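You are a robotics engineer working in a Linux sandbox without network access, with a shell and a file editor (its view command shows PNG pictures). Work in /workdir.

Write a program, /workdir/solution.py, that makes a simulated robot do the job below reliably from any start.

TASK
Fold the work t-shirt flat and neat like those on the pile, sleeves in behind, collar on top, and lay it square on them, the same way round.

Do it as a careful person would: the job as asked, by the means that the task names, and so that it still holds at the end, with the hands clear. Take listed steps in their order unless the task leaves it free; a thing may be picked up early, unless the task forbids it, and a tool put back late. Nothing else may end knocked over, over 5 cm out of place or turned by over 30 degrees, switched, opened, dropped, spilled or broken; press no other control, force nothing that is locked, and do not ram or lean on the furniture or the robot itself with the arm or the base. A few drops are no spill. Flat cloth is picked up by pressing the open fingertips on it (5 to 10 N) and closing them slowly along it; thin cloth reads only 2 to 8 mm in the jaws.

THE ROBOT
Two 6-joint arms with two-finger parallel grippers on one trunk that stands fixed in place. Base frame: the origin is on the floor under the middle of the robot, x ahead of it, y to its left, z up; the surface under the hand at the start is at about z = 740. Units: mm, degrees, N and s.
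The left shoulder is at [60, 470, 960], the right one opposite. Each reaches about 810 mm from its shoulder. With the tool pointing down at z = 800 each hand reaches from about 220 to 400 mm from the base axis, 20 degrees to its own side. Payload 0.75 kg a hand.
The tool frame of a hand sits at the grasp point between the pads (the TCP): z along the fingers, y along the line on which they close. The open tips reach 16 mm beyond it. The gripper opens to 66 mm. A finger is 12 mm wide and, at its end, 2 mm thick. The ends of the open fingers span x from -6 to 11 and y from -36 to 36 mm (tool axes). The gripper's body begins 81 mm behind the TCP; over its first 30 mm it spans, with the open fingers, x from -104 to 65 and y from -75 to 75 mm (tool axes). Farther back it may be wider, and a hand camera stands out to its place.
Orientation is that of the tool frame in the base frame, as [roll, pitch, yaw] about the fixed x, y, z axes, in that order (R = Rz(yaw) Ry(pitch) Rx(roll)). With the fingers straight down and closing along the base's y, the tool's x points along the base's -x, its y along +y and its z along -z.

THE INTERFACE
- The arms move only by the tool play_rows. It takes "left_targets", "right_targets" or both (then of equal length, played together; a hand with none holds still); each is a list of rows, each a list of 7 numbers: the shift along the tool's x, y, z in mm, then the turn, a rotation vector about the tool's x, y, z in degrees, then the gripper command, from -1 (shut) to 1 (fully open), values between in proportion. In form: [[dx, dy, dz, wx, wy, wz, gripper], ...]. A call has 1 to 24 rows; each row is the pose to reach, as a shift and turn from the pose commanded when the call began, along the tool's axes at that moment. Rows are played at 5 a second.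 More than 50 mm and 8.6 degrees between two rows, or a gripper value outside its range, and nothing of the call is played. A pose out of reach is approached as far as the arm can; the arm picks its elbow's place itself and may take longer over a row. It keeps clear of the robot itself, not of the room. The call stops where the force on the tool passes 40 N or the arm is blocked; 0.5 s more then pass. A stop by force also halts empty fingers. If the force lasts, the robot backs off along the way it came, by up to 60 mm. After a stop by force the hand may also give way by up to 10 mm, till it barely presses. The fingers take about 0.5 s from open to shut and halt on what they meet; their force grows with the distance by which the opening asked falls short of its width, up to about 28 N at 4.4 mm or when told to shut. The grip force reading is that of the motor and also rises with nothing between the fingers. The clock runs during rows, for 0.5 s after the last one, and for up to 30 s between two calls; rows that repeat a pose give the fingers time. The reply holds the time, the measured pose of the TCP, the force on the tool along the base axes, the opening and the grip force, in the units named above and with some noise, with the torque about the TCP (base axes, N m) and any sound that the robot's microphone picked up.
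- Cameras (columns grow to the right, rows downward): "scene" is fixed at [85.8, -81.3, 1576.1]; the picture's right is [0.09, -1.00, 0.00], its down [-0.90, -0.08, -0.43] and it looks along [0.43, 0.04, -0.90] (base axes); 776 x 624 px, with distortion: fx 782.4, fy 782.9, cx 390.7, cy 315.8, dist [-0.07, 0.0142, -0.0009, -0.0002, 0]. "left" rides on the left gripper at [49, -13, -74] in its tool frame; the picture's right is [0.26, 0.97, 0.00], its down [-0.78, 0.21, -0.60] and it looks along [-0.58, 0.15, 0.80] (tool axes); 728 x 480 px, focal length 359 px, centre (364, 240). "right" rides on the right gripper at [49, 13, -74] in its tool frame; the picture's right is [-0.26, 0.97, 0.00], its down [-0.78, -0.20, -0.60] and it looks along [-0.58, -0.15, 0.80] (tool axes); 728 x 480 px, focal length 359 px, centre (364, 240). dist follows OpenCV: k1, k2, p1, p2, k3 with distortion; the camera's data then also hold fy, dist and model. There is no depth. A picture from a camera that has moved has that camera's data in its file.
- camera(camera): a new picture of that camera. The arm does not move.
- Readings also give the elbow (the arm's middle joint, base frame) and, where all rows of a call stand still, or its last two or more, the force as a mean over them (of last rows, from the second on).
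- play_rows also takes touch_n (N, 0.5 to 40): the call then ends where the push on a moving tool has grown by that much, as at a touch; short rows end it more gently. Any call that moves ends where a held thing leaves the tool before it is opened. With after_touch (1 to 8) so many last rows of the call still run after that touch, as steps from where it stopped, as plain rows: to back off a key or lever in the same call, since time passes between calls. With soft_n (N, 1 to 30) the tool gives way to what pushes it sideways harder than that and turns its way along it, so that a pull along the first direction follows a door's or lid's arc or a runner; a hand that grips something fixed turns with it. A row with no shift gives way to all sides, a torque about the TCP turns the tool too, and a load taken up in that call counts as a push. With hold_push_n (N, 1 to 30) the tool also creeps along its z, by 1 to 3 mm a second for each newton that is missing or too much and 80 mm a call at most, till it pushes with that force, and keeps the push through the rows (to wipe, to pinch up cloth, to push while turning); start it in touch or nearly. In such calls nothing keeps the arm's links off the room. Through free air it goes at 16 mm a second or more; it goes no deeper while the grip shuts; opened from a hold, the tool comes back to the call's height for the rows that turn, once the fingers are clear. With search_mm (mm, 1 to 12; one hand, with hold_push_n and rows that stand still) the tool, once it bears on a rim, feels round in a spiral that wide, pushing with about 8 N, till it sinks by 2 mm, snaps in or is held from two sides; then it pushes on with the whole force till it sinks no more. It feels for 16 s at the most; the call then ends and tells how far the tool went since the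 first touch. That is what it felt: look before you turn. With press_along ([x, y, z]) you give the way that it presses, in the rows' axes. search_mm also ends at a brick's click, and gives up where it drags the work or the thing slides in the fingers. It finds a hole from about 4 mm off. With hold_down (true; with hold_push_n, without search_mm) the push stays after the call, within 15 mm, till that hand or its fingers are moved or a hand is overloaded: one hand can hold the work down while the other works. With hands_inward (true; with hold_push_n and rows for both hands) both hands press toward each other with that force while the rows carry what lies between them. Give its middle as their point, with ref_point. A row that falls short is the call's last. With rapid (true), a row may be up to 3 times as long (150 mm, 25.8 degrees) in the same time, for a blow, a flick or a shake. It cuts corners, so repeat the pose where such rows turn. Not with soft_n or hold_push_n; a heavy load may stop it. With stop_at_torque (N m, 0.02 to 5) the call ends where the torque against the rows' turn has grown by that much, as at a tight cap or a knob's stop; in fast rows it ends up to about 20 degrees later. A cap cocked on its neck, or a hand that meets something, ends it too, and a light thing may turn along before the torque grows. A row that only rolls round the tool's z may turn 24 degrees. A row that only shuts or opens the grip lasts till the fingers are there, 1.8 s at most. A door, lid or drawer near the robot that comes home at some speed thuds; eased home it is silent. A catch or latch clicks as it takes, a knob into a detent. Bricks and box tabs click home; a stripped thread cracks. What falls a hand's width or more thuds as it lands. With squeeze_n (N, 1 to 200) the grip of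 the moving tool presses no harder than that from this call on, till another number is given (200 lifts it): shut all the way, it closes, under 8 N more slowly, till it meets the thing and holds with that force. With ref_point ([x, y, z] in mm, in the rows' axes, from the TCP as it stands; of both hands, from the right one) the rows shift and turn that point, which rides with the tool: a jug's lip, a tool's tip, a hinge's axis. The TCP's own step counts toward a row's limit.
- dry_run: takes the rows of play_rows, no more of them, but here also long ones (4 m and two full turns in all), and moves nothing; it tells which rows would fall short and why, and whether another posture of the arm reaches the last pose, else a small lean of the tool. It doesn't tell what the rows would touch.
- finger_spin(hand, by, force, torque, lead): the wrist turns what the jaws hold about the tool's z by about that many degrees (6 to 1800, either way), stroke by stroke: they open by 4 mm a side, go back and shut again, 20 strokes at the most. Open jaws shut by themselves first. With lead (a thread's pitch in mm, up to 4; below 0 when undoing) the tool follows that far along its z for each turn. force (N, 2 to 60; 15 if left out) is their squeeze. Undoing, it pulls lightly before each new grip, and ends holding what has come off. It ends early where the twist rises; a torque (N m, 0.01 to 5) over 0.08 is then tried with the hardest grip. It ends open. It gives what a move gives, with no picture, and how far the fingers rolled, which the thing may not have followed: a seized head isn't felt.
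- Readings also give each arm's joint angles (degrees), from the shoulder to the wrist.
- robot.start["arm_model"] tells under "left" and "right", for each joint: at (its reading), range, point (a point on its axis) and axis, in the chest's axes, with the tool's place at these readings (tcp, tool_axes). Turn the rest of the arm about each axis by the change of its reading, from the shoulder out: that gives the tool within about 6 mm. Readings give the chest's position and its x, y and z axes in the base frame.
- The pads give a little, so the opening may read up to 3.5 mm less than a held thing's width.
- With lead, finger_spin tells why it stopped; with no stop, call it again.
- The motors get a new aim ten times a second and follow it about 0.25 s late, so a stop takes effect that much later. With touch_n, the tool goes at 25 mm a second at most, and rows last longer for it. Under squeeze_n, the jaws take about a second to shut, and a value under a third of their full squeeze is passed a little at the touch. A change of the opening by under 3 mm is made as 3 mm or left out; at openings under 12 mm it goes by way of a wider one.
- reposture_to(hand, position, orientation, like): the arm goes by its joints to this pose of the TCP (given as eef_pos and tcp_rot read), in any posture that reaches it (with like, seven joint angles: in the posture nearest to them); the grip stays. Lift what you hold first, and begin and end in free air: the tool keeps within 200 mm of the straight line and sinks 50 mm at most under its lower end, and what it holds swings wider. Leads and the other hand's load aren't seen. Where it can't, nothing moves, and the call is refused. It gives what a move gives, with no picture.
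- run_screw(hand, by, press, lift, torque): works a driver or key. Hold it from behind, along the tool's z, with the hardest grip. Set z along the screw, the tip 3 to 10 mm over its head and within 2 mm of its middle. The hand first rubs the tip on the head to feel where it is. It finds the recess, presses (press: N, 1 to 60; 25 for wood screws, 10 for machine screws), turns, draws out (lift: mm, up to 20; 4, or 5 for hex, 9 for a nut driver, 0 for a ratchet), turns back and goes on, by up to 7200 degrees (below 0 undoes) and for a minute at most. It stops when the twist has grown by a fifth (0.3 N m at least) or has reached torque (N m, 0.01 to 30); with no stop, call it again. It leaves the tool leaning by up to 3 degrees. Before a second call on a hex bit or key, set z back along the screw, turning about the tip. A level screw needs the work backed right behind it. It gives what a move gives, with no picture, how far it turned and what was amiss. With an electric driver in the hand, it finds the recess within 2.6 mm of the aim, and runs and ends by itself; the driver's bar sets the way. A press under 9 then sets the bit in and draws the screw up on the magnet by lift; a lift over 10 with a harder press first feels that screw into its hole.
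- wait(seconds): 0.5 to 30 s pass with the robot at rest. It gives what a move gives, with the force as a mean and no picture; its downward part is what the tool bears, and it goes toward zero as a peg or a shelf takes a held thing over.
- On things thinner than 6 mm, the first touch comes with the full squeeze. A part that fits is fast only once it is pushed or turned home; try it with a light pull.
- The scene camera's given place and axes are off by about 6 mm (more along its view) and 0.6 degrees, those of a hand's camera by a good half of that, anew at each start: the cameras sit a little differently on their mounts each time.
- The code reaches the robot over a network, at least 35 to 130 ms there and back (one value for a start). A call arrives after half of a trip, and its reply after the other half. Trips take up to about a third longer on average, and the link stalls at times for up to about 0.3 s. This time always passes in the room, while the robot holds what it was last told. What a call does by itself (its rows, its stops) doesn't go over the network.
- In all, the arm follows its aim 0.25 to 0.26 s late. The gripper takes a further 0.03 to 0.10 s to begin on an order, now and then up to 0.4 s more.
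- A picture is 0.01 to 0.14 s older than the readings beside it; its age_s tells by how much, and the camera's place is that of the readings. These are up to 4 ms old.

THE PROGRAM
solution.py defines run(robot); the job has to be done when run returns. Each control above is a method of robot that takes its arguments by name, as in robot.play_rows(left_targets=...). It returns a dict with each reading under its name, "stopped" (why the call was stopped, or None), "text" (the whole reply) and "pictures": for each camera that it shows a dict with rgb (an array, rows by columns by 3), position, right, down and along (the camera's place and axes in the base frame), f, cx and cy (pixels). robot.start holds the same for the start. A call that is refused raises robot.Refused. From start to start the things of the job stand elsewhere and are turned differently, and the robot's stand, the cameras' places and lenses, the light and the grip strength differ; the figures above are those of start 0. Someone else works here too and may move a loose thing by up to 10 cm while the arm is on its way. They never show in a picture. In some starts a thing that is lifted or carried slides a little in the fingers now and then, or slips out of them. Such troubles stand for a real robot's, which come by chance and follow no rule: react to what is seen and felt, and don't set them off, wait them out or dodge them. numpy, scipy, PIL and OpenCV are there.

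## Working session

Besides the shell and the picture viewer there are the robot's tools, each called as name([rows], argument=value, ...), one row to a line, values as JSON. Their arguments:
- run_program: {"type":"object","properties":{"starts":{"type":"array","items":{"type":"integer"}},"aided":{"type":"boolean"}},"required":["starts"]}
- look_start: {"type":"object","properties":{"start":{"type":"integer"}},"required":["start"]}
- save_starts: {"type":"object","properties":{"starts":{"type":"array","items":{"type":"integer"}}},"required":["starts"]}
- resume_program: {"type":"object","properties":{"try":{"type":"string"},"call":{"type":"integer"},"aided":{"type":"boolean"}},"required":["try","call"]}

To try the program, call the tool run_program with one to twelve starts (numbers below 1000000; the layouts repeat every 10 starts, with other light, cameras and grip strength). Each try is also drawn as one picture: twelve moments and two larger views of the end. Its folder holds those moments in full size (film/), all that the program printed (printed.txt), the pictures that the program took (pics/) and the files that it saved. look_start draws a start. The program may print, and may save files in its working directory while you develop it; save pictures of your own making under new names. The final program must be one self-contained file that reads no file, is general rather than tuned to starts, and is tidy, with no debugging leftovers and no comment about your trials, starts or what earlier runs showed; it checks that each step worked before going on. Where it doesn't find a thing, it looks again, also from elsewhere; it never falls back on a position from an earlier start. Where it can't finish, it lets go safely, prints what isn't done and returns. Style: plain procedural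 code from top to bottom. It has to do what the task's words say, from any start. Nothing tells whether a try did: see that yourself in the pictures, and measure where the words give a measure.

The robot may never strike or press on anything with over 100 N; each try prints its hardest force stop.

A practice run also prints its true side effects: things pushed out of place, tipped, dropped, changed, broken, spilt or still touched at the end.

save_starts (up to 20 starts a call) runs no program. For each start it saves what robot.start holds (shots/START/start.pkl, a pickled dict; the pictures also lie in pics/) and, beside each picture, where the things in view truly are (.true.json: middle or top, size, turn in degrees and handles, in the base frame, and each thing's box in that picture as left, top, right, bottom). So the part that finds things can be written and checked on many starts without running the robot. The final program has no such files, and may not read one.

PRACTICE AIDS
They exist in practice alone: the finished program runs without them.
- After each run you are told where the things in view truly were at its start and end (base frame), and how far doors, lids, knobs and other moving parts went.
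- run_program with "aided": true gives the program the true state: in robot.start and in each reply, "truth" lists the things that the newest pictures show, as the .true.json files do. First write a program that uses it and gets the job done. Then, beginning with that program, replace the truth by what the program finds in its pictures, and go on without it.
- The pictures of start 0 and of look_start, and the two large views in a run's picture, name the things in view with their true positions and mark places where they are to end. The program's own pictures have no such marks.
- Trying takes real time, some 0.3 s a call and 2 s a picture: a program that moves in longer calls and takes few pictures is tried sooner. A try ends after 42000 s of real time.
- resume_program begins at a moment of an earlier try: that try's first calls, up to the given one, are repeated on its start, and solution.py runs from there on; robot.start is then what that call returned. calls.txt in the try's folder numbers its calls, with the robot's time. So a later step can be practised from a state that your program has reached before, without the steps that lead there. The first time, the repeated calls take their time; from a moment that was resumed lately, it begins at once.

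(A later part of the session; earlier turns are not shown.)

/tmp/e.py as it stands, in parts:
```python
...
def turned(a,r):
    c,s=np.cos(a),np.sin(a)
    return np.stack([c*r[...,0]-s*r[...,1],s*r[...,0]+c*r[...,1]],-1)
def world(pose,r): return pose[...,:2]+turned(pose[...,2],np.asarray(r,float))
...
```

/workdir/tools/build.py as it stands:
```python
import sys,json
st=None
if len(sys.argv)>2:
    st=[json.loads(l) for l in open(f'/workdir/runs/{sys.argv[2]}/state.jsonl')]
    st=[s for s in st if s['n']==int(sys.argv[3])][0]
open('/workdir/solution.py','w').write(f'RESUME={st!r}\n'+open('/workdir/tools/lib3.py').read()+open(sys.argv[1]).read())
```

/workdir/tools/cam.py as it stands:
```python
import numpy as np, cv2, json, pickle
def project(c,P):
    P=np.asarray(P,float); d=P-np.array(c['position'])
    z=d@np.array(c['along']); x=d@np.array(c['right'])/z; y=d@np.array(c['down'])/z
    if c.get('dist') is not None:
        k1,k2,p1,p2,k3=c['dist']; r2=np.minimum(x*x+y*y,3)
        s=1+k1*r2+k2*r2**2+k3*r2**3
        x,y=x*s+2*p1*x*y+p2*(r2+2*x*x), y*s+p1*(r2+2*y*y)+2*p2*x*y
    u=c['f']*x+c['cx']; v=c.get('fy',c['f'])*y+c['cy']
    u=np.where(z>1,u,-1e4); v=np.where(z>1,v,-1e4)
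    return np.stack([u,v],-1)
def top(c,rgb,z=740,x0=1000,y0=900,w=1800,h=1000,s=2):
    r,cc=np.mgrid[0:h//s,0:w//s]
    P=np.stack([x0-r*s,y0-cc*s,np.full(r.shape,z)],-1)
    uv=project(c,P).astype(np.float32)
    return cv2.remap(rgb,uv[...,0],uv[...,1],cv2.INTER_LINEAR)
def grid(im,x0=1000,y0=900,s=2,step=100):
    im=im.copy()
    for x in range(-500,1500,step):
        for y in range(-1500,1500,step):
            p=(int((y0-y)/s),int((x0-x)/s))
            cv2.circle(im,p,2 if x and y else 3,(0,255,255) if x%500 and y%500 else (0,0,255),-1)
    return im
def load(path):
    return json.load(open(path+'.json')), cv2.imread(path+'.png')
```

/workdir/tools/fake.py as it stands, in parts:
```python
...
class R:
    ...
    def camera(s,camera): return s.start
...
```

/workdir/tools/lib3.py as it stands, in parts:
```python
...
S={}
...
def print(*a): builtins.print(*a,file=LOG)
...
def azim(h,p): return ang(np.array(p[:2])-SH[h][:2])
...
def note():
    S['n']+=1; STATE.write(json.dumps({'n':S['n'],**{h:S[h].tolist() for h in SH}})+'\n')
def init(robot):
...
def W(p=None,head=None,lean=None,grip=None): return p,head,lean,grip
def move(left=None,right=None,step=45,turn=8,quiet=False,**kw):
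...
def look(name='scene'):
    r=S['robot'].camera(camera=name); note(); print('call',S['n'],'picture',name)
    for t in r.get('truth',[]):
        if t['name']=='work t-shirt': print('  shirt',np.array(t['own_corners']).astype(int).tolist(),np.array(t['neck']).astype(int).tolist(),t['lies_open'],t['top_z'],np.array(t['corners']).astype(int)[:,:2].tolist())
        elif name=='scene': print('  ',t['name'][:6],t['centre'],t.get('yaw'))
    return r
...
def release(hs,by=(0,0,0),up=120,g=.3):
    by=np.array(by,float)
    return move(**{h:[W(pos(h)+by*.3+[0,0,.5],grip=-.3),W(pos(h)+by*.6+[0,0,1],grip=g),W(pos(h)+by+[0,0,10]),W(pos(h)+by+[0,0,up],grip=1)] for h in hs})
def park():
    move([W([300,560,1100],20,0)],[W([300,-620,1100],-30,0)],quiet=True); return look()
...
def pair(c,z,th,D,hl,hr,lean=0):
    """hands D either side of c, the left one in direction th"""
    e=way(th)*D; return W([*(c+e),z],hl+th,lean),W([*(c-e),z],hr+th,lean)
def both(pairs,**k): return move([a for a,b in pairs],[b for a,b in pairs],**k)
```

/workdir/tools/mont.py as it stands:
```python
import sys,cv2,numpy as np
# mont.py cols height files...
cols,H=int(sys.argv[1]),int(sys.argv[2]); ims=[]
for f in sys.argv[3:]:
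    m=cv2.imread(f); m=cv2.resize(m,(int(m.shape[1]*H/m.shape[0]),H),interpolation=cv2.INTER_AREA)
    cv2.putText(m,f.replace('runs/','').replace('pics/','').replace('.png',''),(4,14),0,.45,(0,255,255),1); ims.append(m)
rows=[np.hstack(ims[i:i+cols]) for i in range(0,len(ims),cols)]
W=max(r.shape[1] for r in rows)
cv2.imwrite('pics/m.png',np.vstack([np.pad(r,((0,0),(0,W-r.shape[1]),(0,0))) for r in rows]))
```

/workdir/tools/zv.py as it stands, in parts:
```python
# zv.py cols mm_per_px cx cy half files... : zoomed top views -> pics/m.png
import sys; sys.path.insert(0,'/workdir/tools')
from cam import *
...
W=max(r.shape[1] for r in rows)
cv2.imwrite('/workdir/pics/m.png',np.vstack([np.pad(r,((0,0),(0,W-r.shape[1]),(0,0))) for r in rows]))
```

View /workdir/runs/036_start0/film.png

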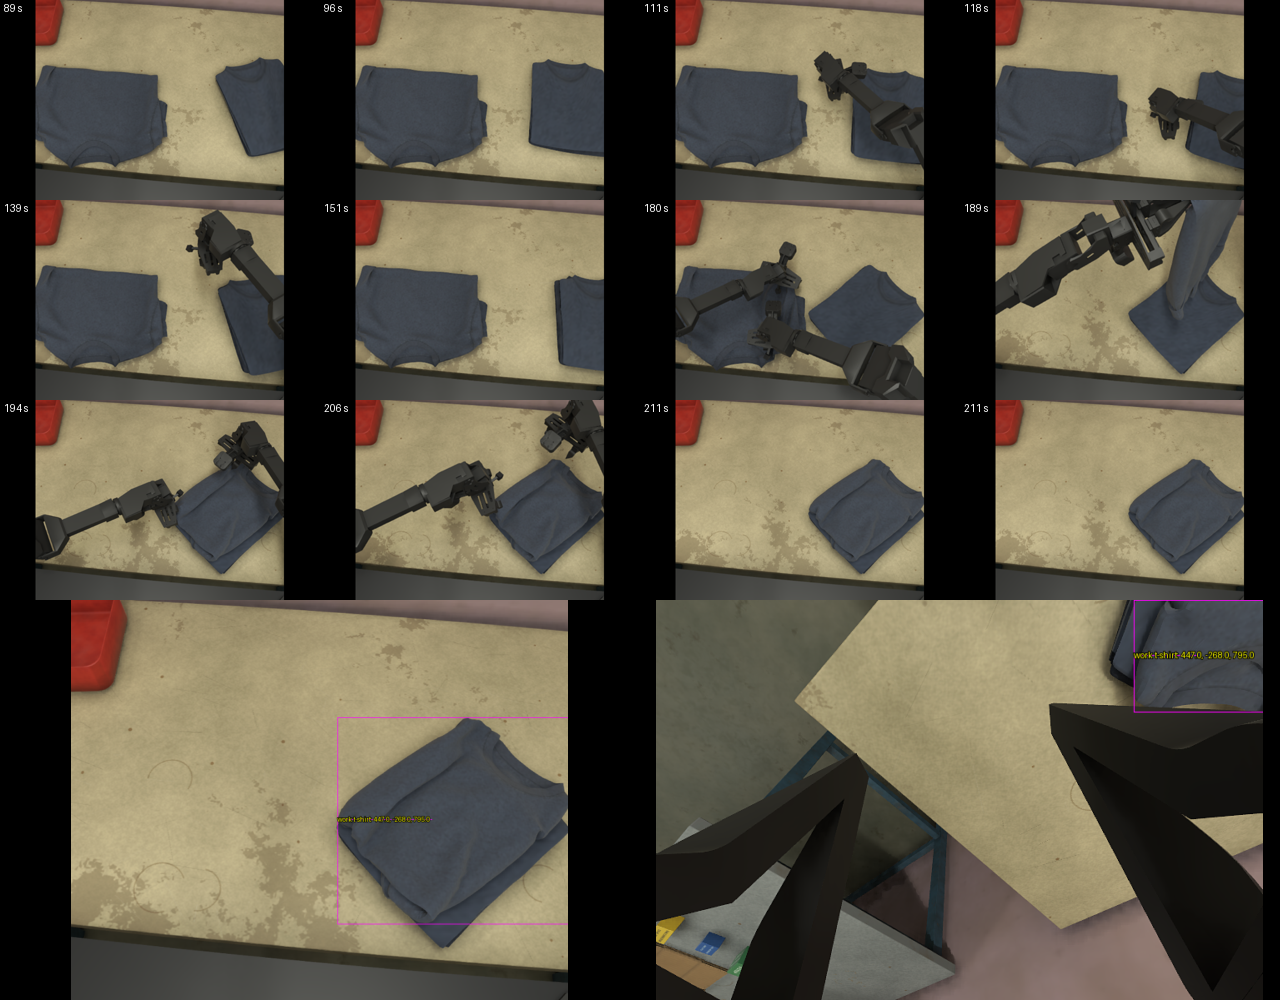

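```bash
cd /workdir; cat > tools/pv.py <<'E'
# pv.py cols cx cy axis z files... : top views in the pile's frame (collar up) with the 286x372 box -> pics/m.png
import sys; sys.path.insert(0,'/workdir/tools')
from cam import *
def pview(f,cx,cy,ax,z,s=.8,hu=250,hv=210):
    c,im=load(f.replace('.png','')); r,cc=np.mgrid[0:int(2*hu/s),0:int(2*hv/s)]; u=hu-r*s; v=hv-cc*s; a=np.radians(ax)
    uv=project(c,np.stack([cx+u*np.cos(a)-v*np.sin(a),cy+u*np.sin(a)+v*np.cos(a),np.full(r.shape,z)],-1)).astype(np.float32)
    t=cv2.remap(im,uv[...,0],uv[...,1],cv2.INTER_CUBIC).astype(float)
    b=(t[...,0]>t[...,2]*1.2); g=140/max(np.median(t[...,0][b]),20) if b.any() else 1
    t=np.clip(t*g,0,255).astype(np.uint8)
    cv2.rectangle(t,(int((hv-143)/s),int((hu-186)/s)),(int((hv+143)/s),int((hu+186)/s)),(0,0,255),1)
    cv2.putText(t,f.replace('runs/','').replace('pics/',''),(4,14),0,.45,(0,0,255),1); return t
if __name__=='__main__':
    cols=int(sys.argv[1]); cx,cy,ax,z=map(float,sys.argv[2:6]); ims=[pview(f,cx,cy,ax,z) for f in sys.argv[6:]]
    rows=[np.hstack(ims[i:i+cols]) for i in range(0,len(ims),cols)]; W=max(r.shape[1] for r in rows)
    cv2.imwrite('/workdir/pics/m.png',np.vstack([np.pad(r,((0,0),(0,W-r.shape[1]),(0,0))) for r in rows]))
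E
ls runs/036_start0/pics runs/035_start0/pics; python3 tools/pv.py 3 443 -296 -46 795 $(ls runs/035_start0/pics/*scene.png | tail -2 | head -1) $(ls runs/036_start0/pics/*scene.png | tail -1)
```

```text
runs/035_start0/pics:
039_scene.json
039_scene.png
040_scene.json
040_scene.png
045_scene.json
045_scene.png
050_scene.json
050_scene.png
055_scene.json
055_scene.png
060_scene.json
060_scene.png
066_scene.json
066_scene.png
072_scene.json
072_scene.png
078_scene.json
078_scene.png
087_scene.json
087_scene.png
090_scene.json
090_scene.png

runs/036_start0/pics:
092_scene.json
092_scene.png
094_scene.json
094_scene.png
098_scene.json
098_scene.png
099_scene.json
099_scene.png
```

View /workdir/pics/m.png

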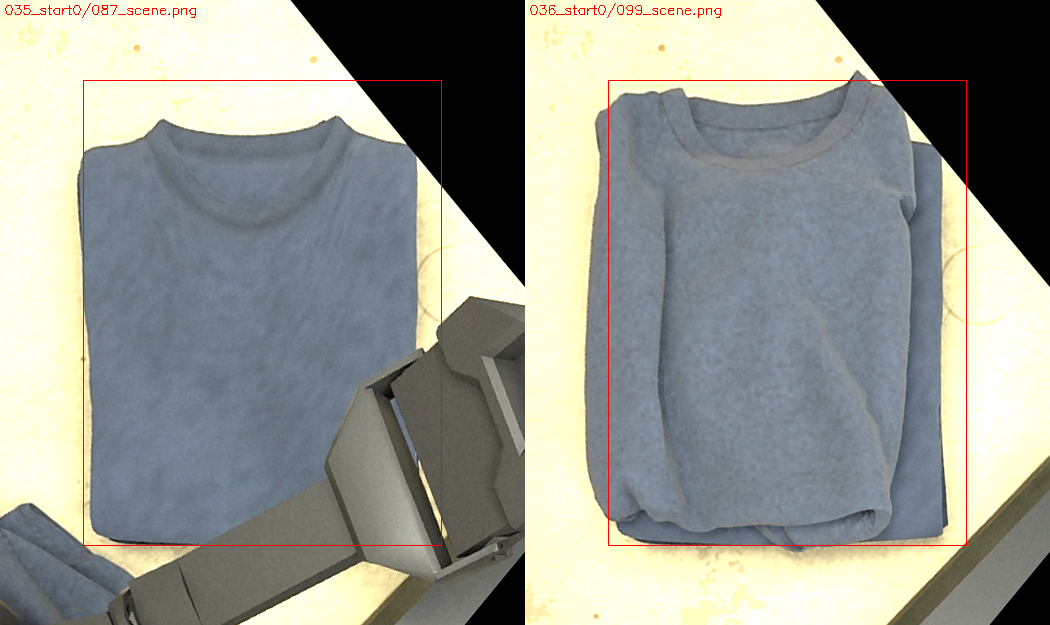

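```bash
cd /workdir; cat >> tools/push3.py <<'E'
def report(pose):
    r=S['robot'].camera(camera='scene'); note()
    for t in r['truth']:
        if t['name']=='work t-shirt':
            loc=lambda P:np.round(turned(-pose[2],np.array(P)[...,:2]-pose[:2])).astype(int).tolist()
            print('call',S['n'],'corners',loc(t['corners']),'neck',loc(t['neck']),t['neck'][2],'own',loc(t['own_corners']),'top',t['top_z'])
        else: print(t['centre'],t['yaw']+90)
E
cat > exp.py <<'E'
def run(robot):
    init(robot)
    pose=np.array([443,-296,np.radians(-46)]); th=134; hl=-20; hr=0; D=143.5
    both([pair(world(pose,[-22,v]),790+H,th,D,hl,hr) for v,H in ((30,450),(-80,350),(-135,300),(-135,260))],step=35); report(pose)
    both([pair(world(pose,[-22,v]),790+H,th,D,hl,hr) for v,H in ((-115,235),(85,35),(112,18))],step=30)
    release(['left','right']); park(); report(pose)
E
cat tools/push3.py exp.py > /tmp/e.py; python3 tools/build.py /tmp/e.py 035_start0 65
```

```text
(no output)
```

resume_program(try="035_start0", call=65, aided=true)

```text
start 0: the program ran to its end; ended at 203 s after 7 calls; force stops 0; side effects: ts pile was pushed out of place; picture: runs/037_start0/film.png
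truly, at the start (base frame, mm): work t-shirt middle [479.0, -78.0, 782.0], its own corners (two of the hem, then the upper outer ends) [[448.0, -24.0, 742.0], [388.0, -80.0, 741.0], [519.0, -139.0, 741.0], [373.0, 32.0, 741.0]], the middle of its top edge [506.0, -73.0, 748.0], 13% lying open; folded work shirt middle [501.0, -427.0, 769.0], turned -69.0 degrees
truly, at the end (base frame, mm): work t-shirt middle [429.0, -287.0, 795.0], its own corners (two of the hem, then the upper outer ends) [[616.0, -312.0, 786.0], [515.0, -263.0, 781.0], [529.0, -318.0, 785.0], [426.0, -342.0, 793.0]], the middle of its top edge [556.0, -431.0, 781.0], 27% lying open
```

```bash
cd /workdir; cat runs/037_start0/log.txt | cut -c1-330; python3 tools/pv.py 3 443 -296 -46 795 $(ls runs/037_start0/pics/*scene.png | head -2 | tail -1) $(ls runs/037_start0/pics/*scene.png | tail -1)
```

```text
#66 t192.5 l [ 231 -271 1050   94   16  -67] err [5 1 0] F [-3 10 -2] w 4.2 27.8
#66 t192.5 r [ 430 -477 1050  134    0    0] err [-1  3 -5] F [6 0 0] w 6.4 8.8
call 67 corners [[79, 57], [-172, -11], [-191, -149], [184, -154]] neck [169, -141] 905.0 own [[133, -133], [27, 75], [78, 45], [0, -103]] top 1067.0
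[443.0, -296.0, 769.0] -46.0
[450.0, -299.0, 749.0] -43.0
#68 t196.1 l [409 -99 808 112  11 -18] err [-4 -4  4] F [-4  7  1] w 4.2 28.2
#68 t196.1 r [ 608 -306  808  134    0    0] err [-3  1 -1] F [-11  -3   1] w 6.6 9.1
#69 t198.2 l [409 -99 928 112  14 -23] err [ -1   1 -18] F [ 0  1 -2] w 65.9 0.1
#69 t198.2 r [ 608 -306  928  134    0    0] err [ -2   1 -12] F [-3 -2 -1] w 65.7 0.0
call 71 picture scene
  shirt [[616, -312, 786], [515, -263, 781], [529, -318, 785], [426, -342, 793]] [556, -431, 781] 0.27 849.0 [[638, -328], [404, -94], [243, -250], [475, -513]]
call 72 corners [[158, 118], [-172, 112], [-172, -112], [178, -128]] neck [176, -12] 781.0 own [[132, 113], [26, 75], [76, 47], [21, -44]] top 849.0
```

View /workdir/pics/m.png

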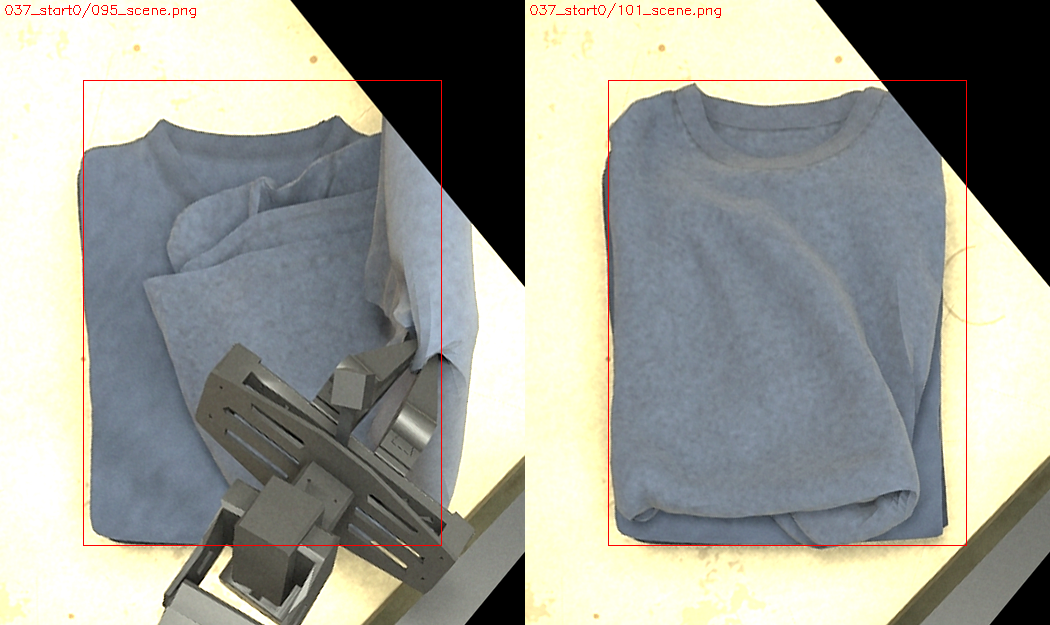

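```bash
cd /workdir; ls runs/025_start0/pics runs/024_start0/pics runs/013_start0/pics| tr '\n' ' '; cat runs/024_start0/log.txt | cut -c1-200 | grep -v '^#'; cat runs/013_start0/log.txt | cut -c1-200 | grep -v '^#'; sed -n '/^def run/,$p' runs/013_start0/solution.py;  sed -n '/^def run/,$p' runs/025_start0/solution.py; sed -n '/^def run/,$p' runs/008_start0/solution.py
```

```text
runs/013_start0/pics: 021_scene.json 021_scene.png 028_scene.json 028_scene.png 030_scene.json 030_scene.png 035_left.json 035_left.png  runs/024_start0/pics: 029_scene.json 029_scene.png 033_scene.json 033_scene.png 037_scene.json 037_scene.png 040_left.json 040_left.png  runs/025_start0/pics: 030_scene.json 030_scene.png 037_scene.json 037_scene.png call 21 picture scene
TRUTH scene [[423, 37, 742], [370, 405, 743], [377, 347, 770], [338, -47, 741]] [239, 152, 742] 0.44 784.0 [[561, -28], [574, 418], [303, 395], [310, -68]]
call 24 picture scene
TRUTH scene [[423, 37, 742], [370, 405, 743], [377, 347, 770], [339, -46, 741]] [232, 154, 742] 0.45 784.0 [[561, -28], [574, 418], [289, 383], [301, -63]]
call 27 picture left
TRUTH left [[423, 37, 742], [370, 405, 743], [377, 347, 770], [339, -46, 741]] [232, 154, 742] 0.45 784.0 [[561, -28], [574, 418], [289, 383], [301, -63]]
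pinch right [515 -35] yaw 168 lean -24
pinch left [256 240] yaw -81 lean 0
call 18 picture scene
TRUTH scene [[583, -24, 768], [620, 317, 793], [571, 285, 1221], [621, -102, 1229]] [520, 121, 1301] 0.12 1374.0 [[630, -96], [618, 397], [592, 388], [554, -79]]
call 20 picture scene
TRUTH scene [[602, -19, 742], [524, 371, 753], [281, 298, 1003], [245, -148, 1013]] [247, 123, 1098] 0.42 1158.0 [[602, -19], [524, 383], [266, 385], [244, -155]]
call 24 picture left
TRUTH left [[641, -26, 742], [446, 366, 755], [310, 102, 761], [229, -117, 1011]] [301, 16, 975] 0.4 1155.0 [[641, -26], [441, 376], [277, 288], [237, -136]]
def run(robot):
    init(robot)
    release(['left'])
    pinch({'right':((515,-35),168),'left':((256,240),-81)},open_=.1)
    a=pos('right'); b=pos('left')
    both([(b+[0,0,150],-81),([380,270,1100],-90),([480,310,1380],-90,None,60),([560,310,1370],-90,None,60)],
         [(a+[0,0,150],168),([450,-80,1100],120),([480,-85,1380],90,None,60),([560,-85,1370],90,None,60)])
    look()
    both([([440,310,1270],-90,None,40),([300,310,1150],-90)],[([440,-85,1270],90,None,40),([300,-85,1150],90)])
    look()
    both([([330,100,1100],-90),([330,100,1100],-90,1),([300,300,1200],None,1,20)],[(pos('right'),90)]*3)
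    overview('left',[380,280,1320],back=False)
def run(robot):
    init(robot)
    def P(y,yaw,xf=590,L=280):
        return [([520,y,1400],yaw,None,50),([270,y,1410],yaw,None,50),([262,y,1400],yaw,None,50),([260,y,1390],yaw,None,50),([300,y,1330],yaw,None,50),([400,y,1280],yaw,None,40),([xf+45,y,758+L+15],yaw),([xf,y,758+L],yaw),([xf-L*.7,y,758+L*.7],yaw),([xf-L-5,y,775],yaw)]
    both(P(340,-90),P(-55,90))
    release(['left','right']); park()
def run(robot):
    init(robot)
    both([([300,400,1000],)],[([350,-400,1000],)])
    t=look(); c=np.array(t['own_corners'][3])[:2]; d=unit(np.array(t['centre'][:2])-c)
    pinch({'right':(c+15*d,ang(d))})
    a=pos('right')
    move(None,[G('right',p) for p in (a+[0,0,100],[400,-20,1100],[400,0,1300],[400,0,1450],[400,-20,1380],[400,-130,1260],[400,-260,1160])])
    t=look(); c=np.array(t['own_corners'][1])[:2]
    pinch({'left':(c+[0,-15],-90)})
    a=pos('left')
    both([(a+[0,0,200],),([260,510,1230],-60,None,30),([260,510,1150],-60,None,30),([400,510,930],-60),([600,510,860],-60)],[([400,-260,1160],),([260,-110,1230],30,None,30),([260,-110,1150],30,None,30),([400,-110,930],30),([600,-110,820],30)])
    release(['right'])
    move(None,[G('right',[350,-400,1000])])
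    look()
```

View /workdir/runs/013_start0/film.png

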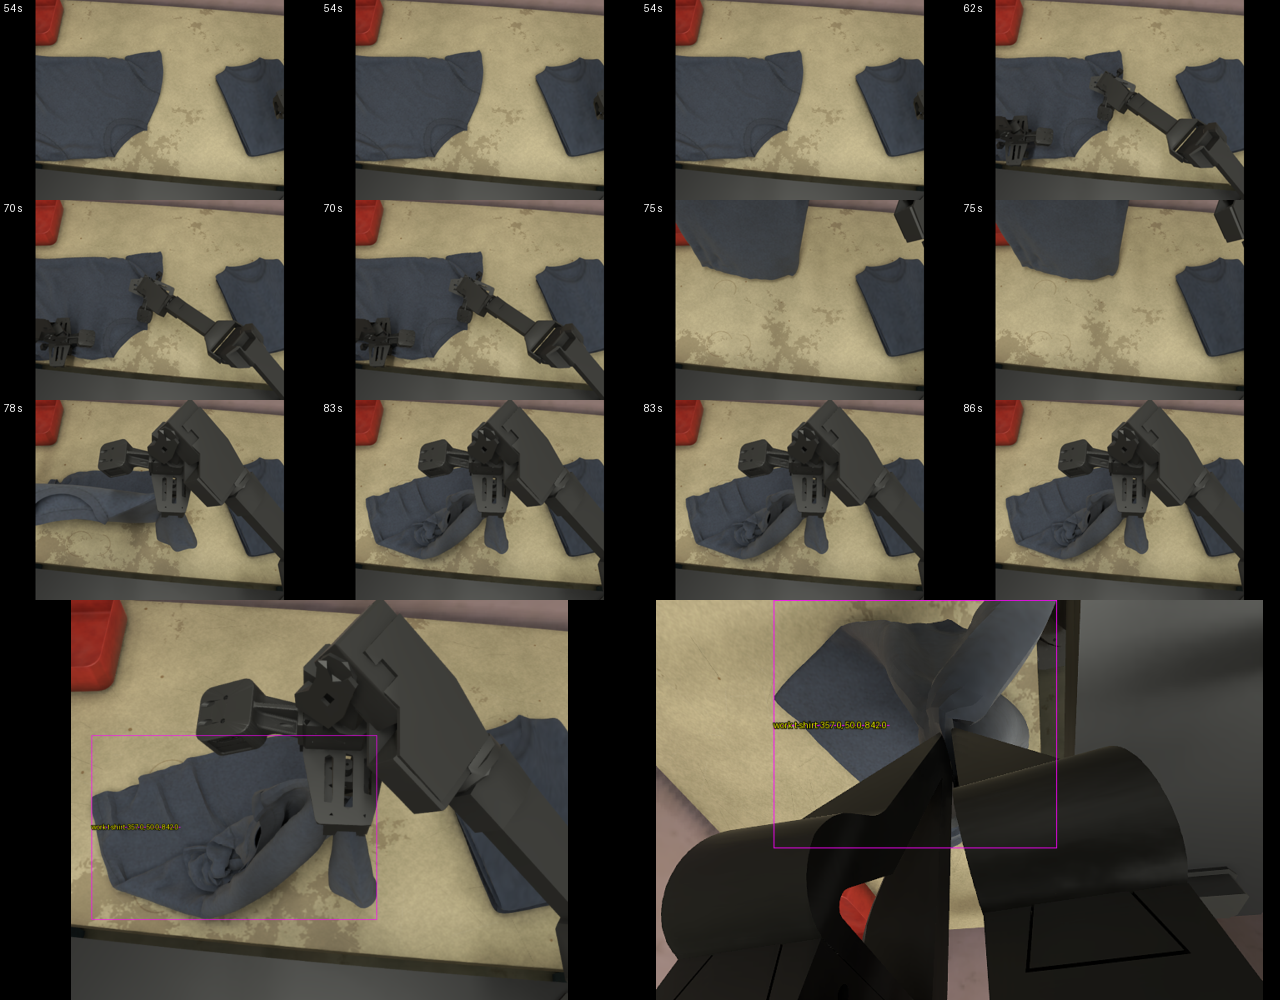

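```bash
cd /workdir
cat > exp.py <<'E'
def pat(pose,u,v,hd,z=786):
    p=world(pose,[u,v]); move(right=[W([*p,900],hd,0,0),W([*p,z+40]),W([*p,z+16]),W([*p,z+15]),W([*p,z+40]),W([*p,900])],step=35)
def run(robot):
    init(robot)
    pose=np.array([443,-296,np.radians(-46)])
    pat(pose,-145,-90,44); move(right=[W([300,-620,1100],-30,0)],quiet=True); report(pose)
    pat(pose,-70,-85,44); pat(pose,0,-60,44); pat(pose,-150,0,-46); move(right=[W([300,-620,1100],-30,0)],quiet=True); report(pose)
E
cat tools/push3.py exp.py > /tmp/e.py; python3 tools/build.py /tmp/e.py 037_start0 72
```

```text
(no output)
```

resume_program(try="037_start0", call=72, aided=true)

```text
start 0: the program ran to its end; ended at 226 s after 8 calls; force stops 0; side effects: ts pile was pushed out of place; picture: runs/038_start0/film.png
truly, at the start (base frame, mm): work t-shirt middle [479.0, -78.0, 782.0], its own corners (two of the hem, then the upper outer ends) [[448.0, -24.0, 742.0], [388.0, -80.0, 741.0], [519.0, -139.0, 741.0], [373.0, 32.0, 741.0]], the middle of its top edge [506.0, -73.0, 748.0], 13% lying open; folded work shirt middle [501.0, -427.0, 769.0], turned -69.0 degrees
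truly, at the end (base frame, mm): work t-shirt middle [429.0, -287.0, 793.0], its own corners (two of the hem, then the upper outer ends) [[616.0, -311.0, 787.0], [515.0, -263.0, 781.0], [530.0, -318.0, 785.0], [426.0, -342.0, 791.0]], the middle of its top edge [555.0, -432.0, 781.0], 27% lying open
```

```bash
cd /workdir; cat runs/038_start0/log.txt | cut -c1-330; cat > exp.py <<'E'
def run(robot):
    init(robot)
    pose=np.array([443,-296,np.radians(-46)]); th=134; hl=-20; hr=0
    def go(P,**k): move([W([*world(pose,[-170,v]),790+H],hl+th,0) for v,H,_,_ in P],[W([*world(pose,[124,v]),790+H],hr+th,0) for _,_,v,H in P],**k)
    go([(0,450,20,450),(-110,365,-90,355),(-160,320,-145,310),(-160,270,-145,265)],step=35); report(pose)
    go([(-125,240,-120,238),(88,35,88,35),(116,18,116,18)],step=30)
    release(['left','right']); park(); report(pose)
E
cat tools/push3.py exp.py > /tmp/e.py; python3 tools/build.py /tmp/e.py 035_start0 65
```

```text
#73 t207.9 r [ 278 -254  900   44    0    0] err [-2 -1 -4] F [ 1 -1 -2] w 32.9 0.2
call 75 corners [[158, 118], [-172, 113], [-167, -122], [178, -128]] neck [176, -12] 781.0 own [[132, 113], [26, 75], [76, 47], [21, -44]] top 826.0
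#76 t215.1 r [ 333 -305  900   44    0    0] err [-3 -1 -5] F [ 0  0 -2] w 32.9 0.1
#77 t218.0 r [ 400 -338  900   44    0    0] err [-3  1 -8] F [ 0  1 -2] w 32.9 0.0
#78 t222.8 r [ 339 -188  900  -46    0    0] err [-4 -4 -5] F [ 0  0 -3] w 32.9 0.1
call 80 corners [[158, 117], [-172, 112], [-167, -121], [178, -130]] neck [176, -14] 781.0 own [[131, 114], [26, 75], [76, 47], [21, -44]] top 824.0
```

resume_program(try="035_start0", call=65, aided=true)

```text
start 0: the program ran to its end; ended at 208 s after 7 calls; force stops 0; side effects: ts pile was pushed out of place; picture: runs/039_start0/film.png
truly, at the start (base frame, mm): work t-shirt middle [479.0, -78.0, 782.0], its own corners (two of the hem, then the upper outer ends) [[448.0, -24.0, 742.0], [388.0, -80.0, 741.0], [519.0, -139.0, 741.0], [373.0, 32.0, 741.0]], the middle of its top edge [506.0, -73.0, 748.0], 13% lying open; folded work shirt middle [501.0, -427.0, 769.0], turned -69.0 degrees
truly, at the end (base frame, mm): work t-shirt middle [422.0, -289.0, 794.0], its own corners (two of the hem, then the upper outer ends) [[616.0, -304.0, 784.0], [493.0, -269.0, 781.0], [514.0, -323.0, 784.0], [427.0, -329.0, 803.0]], the middle of its top edge [560.0, -428.0, 781.0], 28% lying open
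```

```bash
cd /workdir; cat runs/039_start0/log.txt | cut -c1-330; python3 tools/pv.py 3 443 -296 -46 795 $(ls runs/038_start0/pics/*scene.png | tail -2) $(ls runs/039_start0/pics/*scene.png | tail -1)
```

```text
#66 t192.5 l [ 210 -285 1060   92   15  -74] err [ 8  2 -2] F [-3 11 -2] w 4.2 27.8
#66 t192.5 r [ 425 -486 1055  134    0    0] err [-1  5 -5] F [5 0 0] w 6.4 8.8
call 67 corners [[69, 44], [-176, -44], [-190, -177], [194, -156]] neck [172, -149] 912.0 own [[135, -141], [17, 53], [69, 31], [-5, -119]] top 1075.0
[443.0, -296.0, 769.0] -46.0
[450.0, -299.0, 749.0] -43.0
#68 t195.9 l [408 -93 808 113  11 -17] err [-4 -4  4] F [-7 10  1] w 4.2 28.2
#68 t195.9 r [ 613 -305  808  134    0    0] err [-4  3 -2] F [-11  -3   1] w 6.6 8.9
#69 t202.7 l [408 -93 928 113  13 -21] err [ -2   1 -19] F [ 1  0 -2] w 65.9 0.1
#69 t202.7 r [ 613 -305  928  134    2    1] err [ -3   3 -19] F [ 2  0 -2] w 65.7 0.0
call 71 picture scene
  shirt [[616, -304, 784], [493, -269, 781], [514, -323, 784], [427, -329, 803]] [560, -428, 781] 0.28 849.0 [[639, -321], [387, -94], [227, -252], [453, -502]]
call 72 corners [[154, 124], [-184, 100], [-182, -125], [155, -136]] neck [176, -8] 781.0 own [[126, 119], [15, 55], [69, 32], [13, -34]] top 849.0
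```

View /workdir/pics/m.png

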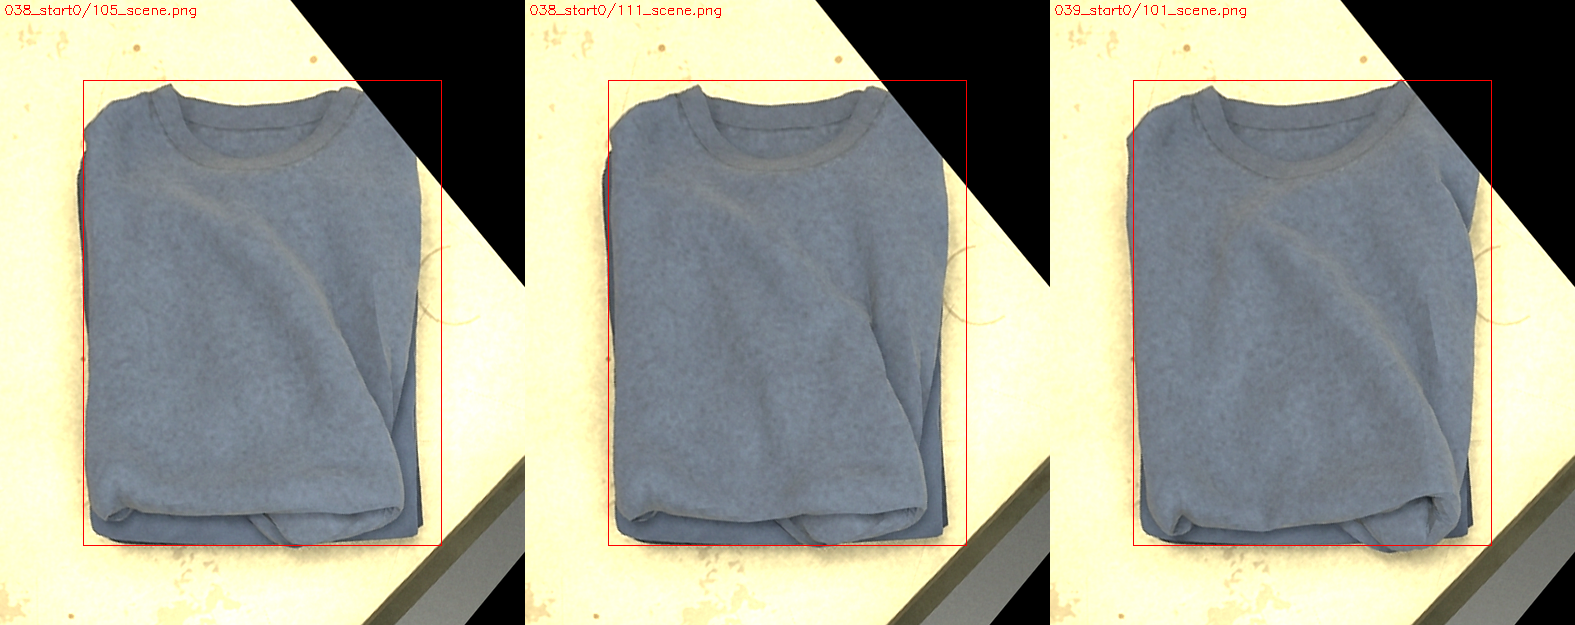

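```bash
cd /workdir
cat > exp.py <<'E'
def run(robot):
    init(robot)
    for hl,hr,d in ((-90,90,0),(-90,128,0),(-108,150,0),(-130,170,0),(-108,150,10),(-108,150,20)):
        move([W([520,310+d,1390],hl,60),W(),W(),W()],[W([520,-85-d,1390],hr,60),W(),W(),W()]); look()
E
cat tools/push3.py exp.py > /tmp/e.py; python3 tools/build.py /tmp/e.py 013_start0 18
```

```text
(no output)
```

resume_program(try="013_start0", call=18, aided=true)

```text
start 0: the program ran to its end; ended at 84 s after 12 calls; force stops 0; side effects: ts tee is still touched; picture: runs/040_start0/film.png
truly, at the start (base frame, mm): work t-shirt middle [479.0, -78.0, 782.0], its own corners (two of the hem, then the upper outer ends) [[448.0, -24.0, 742.0], [388.0, -80.0, 741.0], [519.0, -139.0, 741.0], [373.0, 32.0, 741.0]], the middle of its top edge [506.0, -73.0, 748.0], 13% lying open; folded work shirt middle [501.0, -427.0, 769.0], turned -69.0 degrees
truly, at the end (base frame, mm): work t-shirt middle [548.0, 163.0, 1144.0], its own corners (two of the hem, then the upper outer ends) [[575.0, -6.0, 780.0], [582.0, 336.0, 811.0], [534.0, 316.0, 1238.0], [601.0, -92.0, 1251.0]], the middle of its top edge [483.0, 128.0, 1330.0], 13% lying open
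```

```bash
cd /workdir; cat runs/040_start0/log.txt | grep -v folded | cut -c1-230; python3 tools/mont.py 3 420 $(ls runs/040_start0/pics/*scene.png | tail -6)
```

```text
#19 t76.5 l [ 520  310 1390  -90   62  -22] err [  9   8 -13] F [ 0 -1 -4] w 6.2 3.9
#19 t76.5 r [ 520  -85 1390   90   67   56] err [  6   6 -12] F [7 6 5] w 2.2 21.1
call 20 picture scene
  shirt [[531, -21, 780], [571, 330, 804], [540, 292, 1233], [561, -91, 1232]] [485, 126, 1317] 0.11 1389.0 [[597, 368], [535, 384], [496, -63], [561, -91]]
#21 t78.2 l [ 520  310 1390  -90   62  -22] err [  9   8 -13] F [ 0  0 -4] w 6.2 3.7
#21 t78.2 r [ 520  -85 1390  128   67   56] err [ 4  5 -9] F [3 4 2] w 2.2 21.0
call 22 picture scene
  shirt [[558, -22, 779], [592, 348, 805], [545, 296, 1232], [596, -92, 1245]] [489, 129, 1307] 0.12 1381.0 [[599, -90], [599, 373], [536, 387], [493, -83]]
#23 t79.6 l [ 520  310 1390 -108   62  -22] err [ 6 10 -8] F [-1  0 -4] w 6.2 3.7
#23 t79.6 r [ 520  -85 1390  150   67   56] err [ 3  5 -9] F [ 1  2 -2] w 2.2 21.2
call 24 picture scene
  shirt [[568, -13, 780], [585, 347, 813], [542, 306, 1239], [605, -93, 1254]] [490, 130, 1304] 0.13 1385.0 [[609, -91], [571, 410], [537, 399], [507, -93]]
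#25 t81.0 l [ 520  310 1390 -130   62  -22] err [ 8  8 -8] F [ 7 -3  8] w 6.0 3.0
#25 t81.0 r [ 520  -85 1390  170   67   56] err [ 2  4 -5] F [2 4 4] w 2.2 20.8
call 26 picture scene
  shirt [[563, -17, 783], [588, 338, 818], [539, 312, 1245], [602, -79, 1263]] [495, 126, 1300] 0.13 1394.0 [[582, -108], [584, 406], [551, 396], [520, -103]]
#27 t82.8 l [ 520  320 1390 -108   62  -20] err [-1  4 -3] F [0 0 0] w 6.0 3.1
#27 t82.8 r [ 520  -95 1390  150   66   54] err [  4   9 -13] F [-1  0 -4] w 2.2 21.7
call 28 picture scene
  shirt [[564, 2, 776], [567, 344, 817], [530, 313, 1244], [599, -81, 1247]] [477, 129, 1321] 0.13 1383.0 [[598, -82], [580, 402], [545, 398], [509, -96]]
#29 t84.2 l [ 520  330 1390 -108   62  -19] err [ 4 -2 -9] F [ 6 -4  4] w 6.0 3.1
#29 t84.2 r [ 520 -105 1390  150   66   52] err [  2  12 -11] F [7 8 6] w 2.2 21.4
call 30 picture scene
  shirt [[575, -7, 780], [582, 336, 811], [534, 316, 1238], [601, -92, 1251]] [483, 128, 1330] 0.13 1384.0 [[600, -93], [584, 406], [549, 403], [511, -103]]
```

View /workdir/pics/m.png

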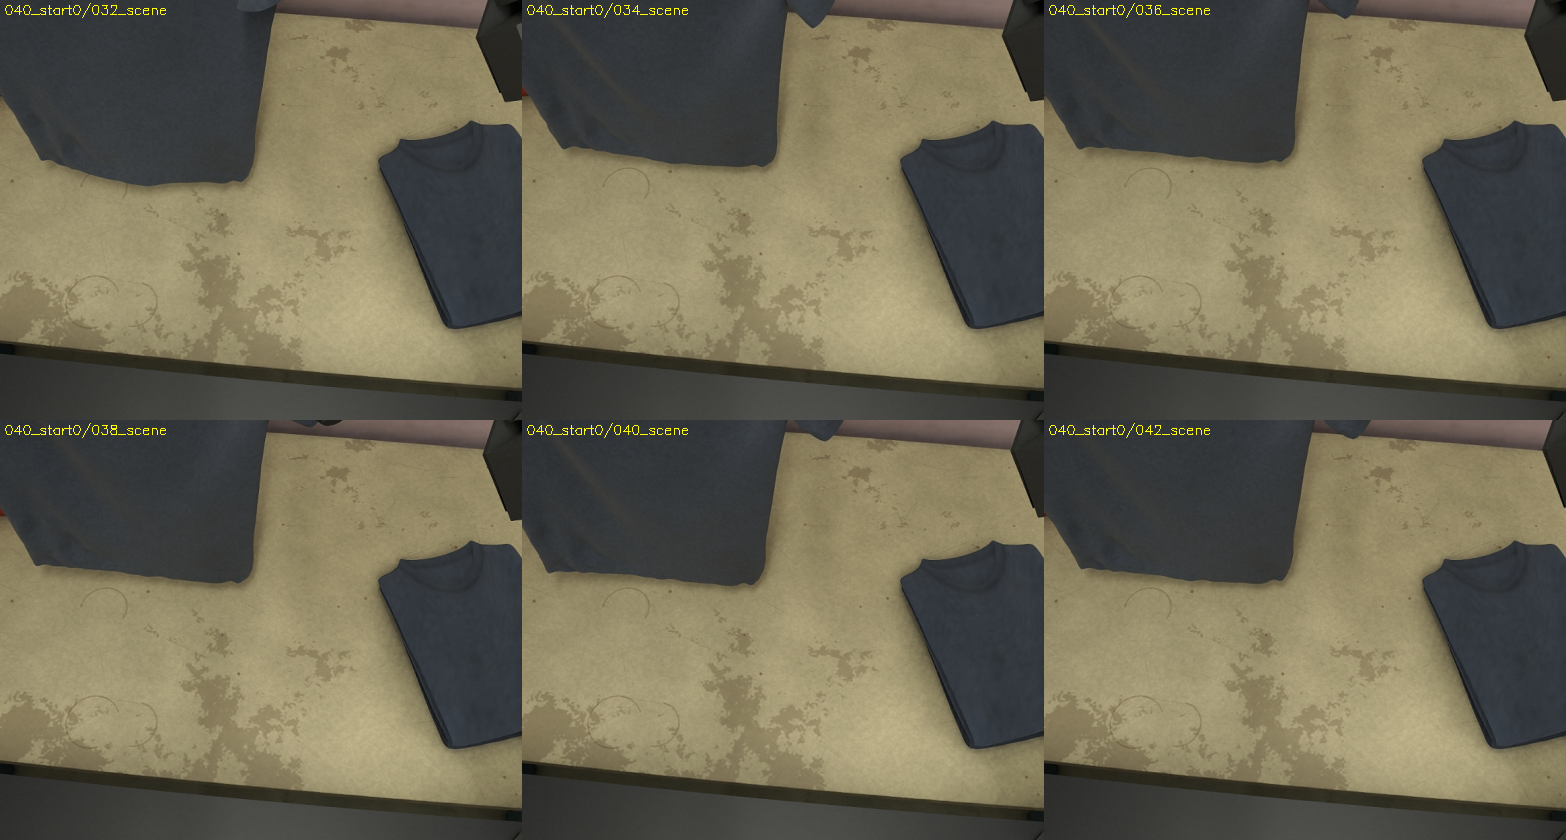

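```bash
cd /workdir
cat > exp.py <<'E'
def run(robot):
    init(robot)
    park()
    move([W([380,260,1320],azim('left',[380,260]),40),W(head=azim('left',[380,260])+168),W(),W()],[W([400,-420,1330],8,38),W(head=8-168),W(),W()],quiet=True)
    look('left'); look('right')
    move([W([450,100,1000],azim('left',[450,100])+168,25),W(),W()],[W([480,-320,1000],20-168,20),W(),W()],quiet=True)
    look('left'); look('right')
    move([W([450,100,1000],-20,0),W([500,60,960]),W(),W()],[W([480,-320,1000],134,0),W([590,-320,940]),W(),W()],quiet=True)
    look('left'); look('right')
    move([W([350,300,1000],0,0),W([350,250,960]),W(),W()],[W([480,-320,1000],20,0),W([300,0,960],0),W(),W()],quiet=True)
    look('left'); look('right')
    move([W([350,300,1000],80,0),W([420,-60,960],100),W(),W()],[W([300,-300,1000],0,0),W([330,-560,960],0),W(),W()],quiet=True)
    look('left'); look('right')
E
python3 tools/build.py exp.py
```

```text
(no output)
```

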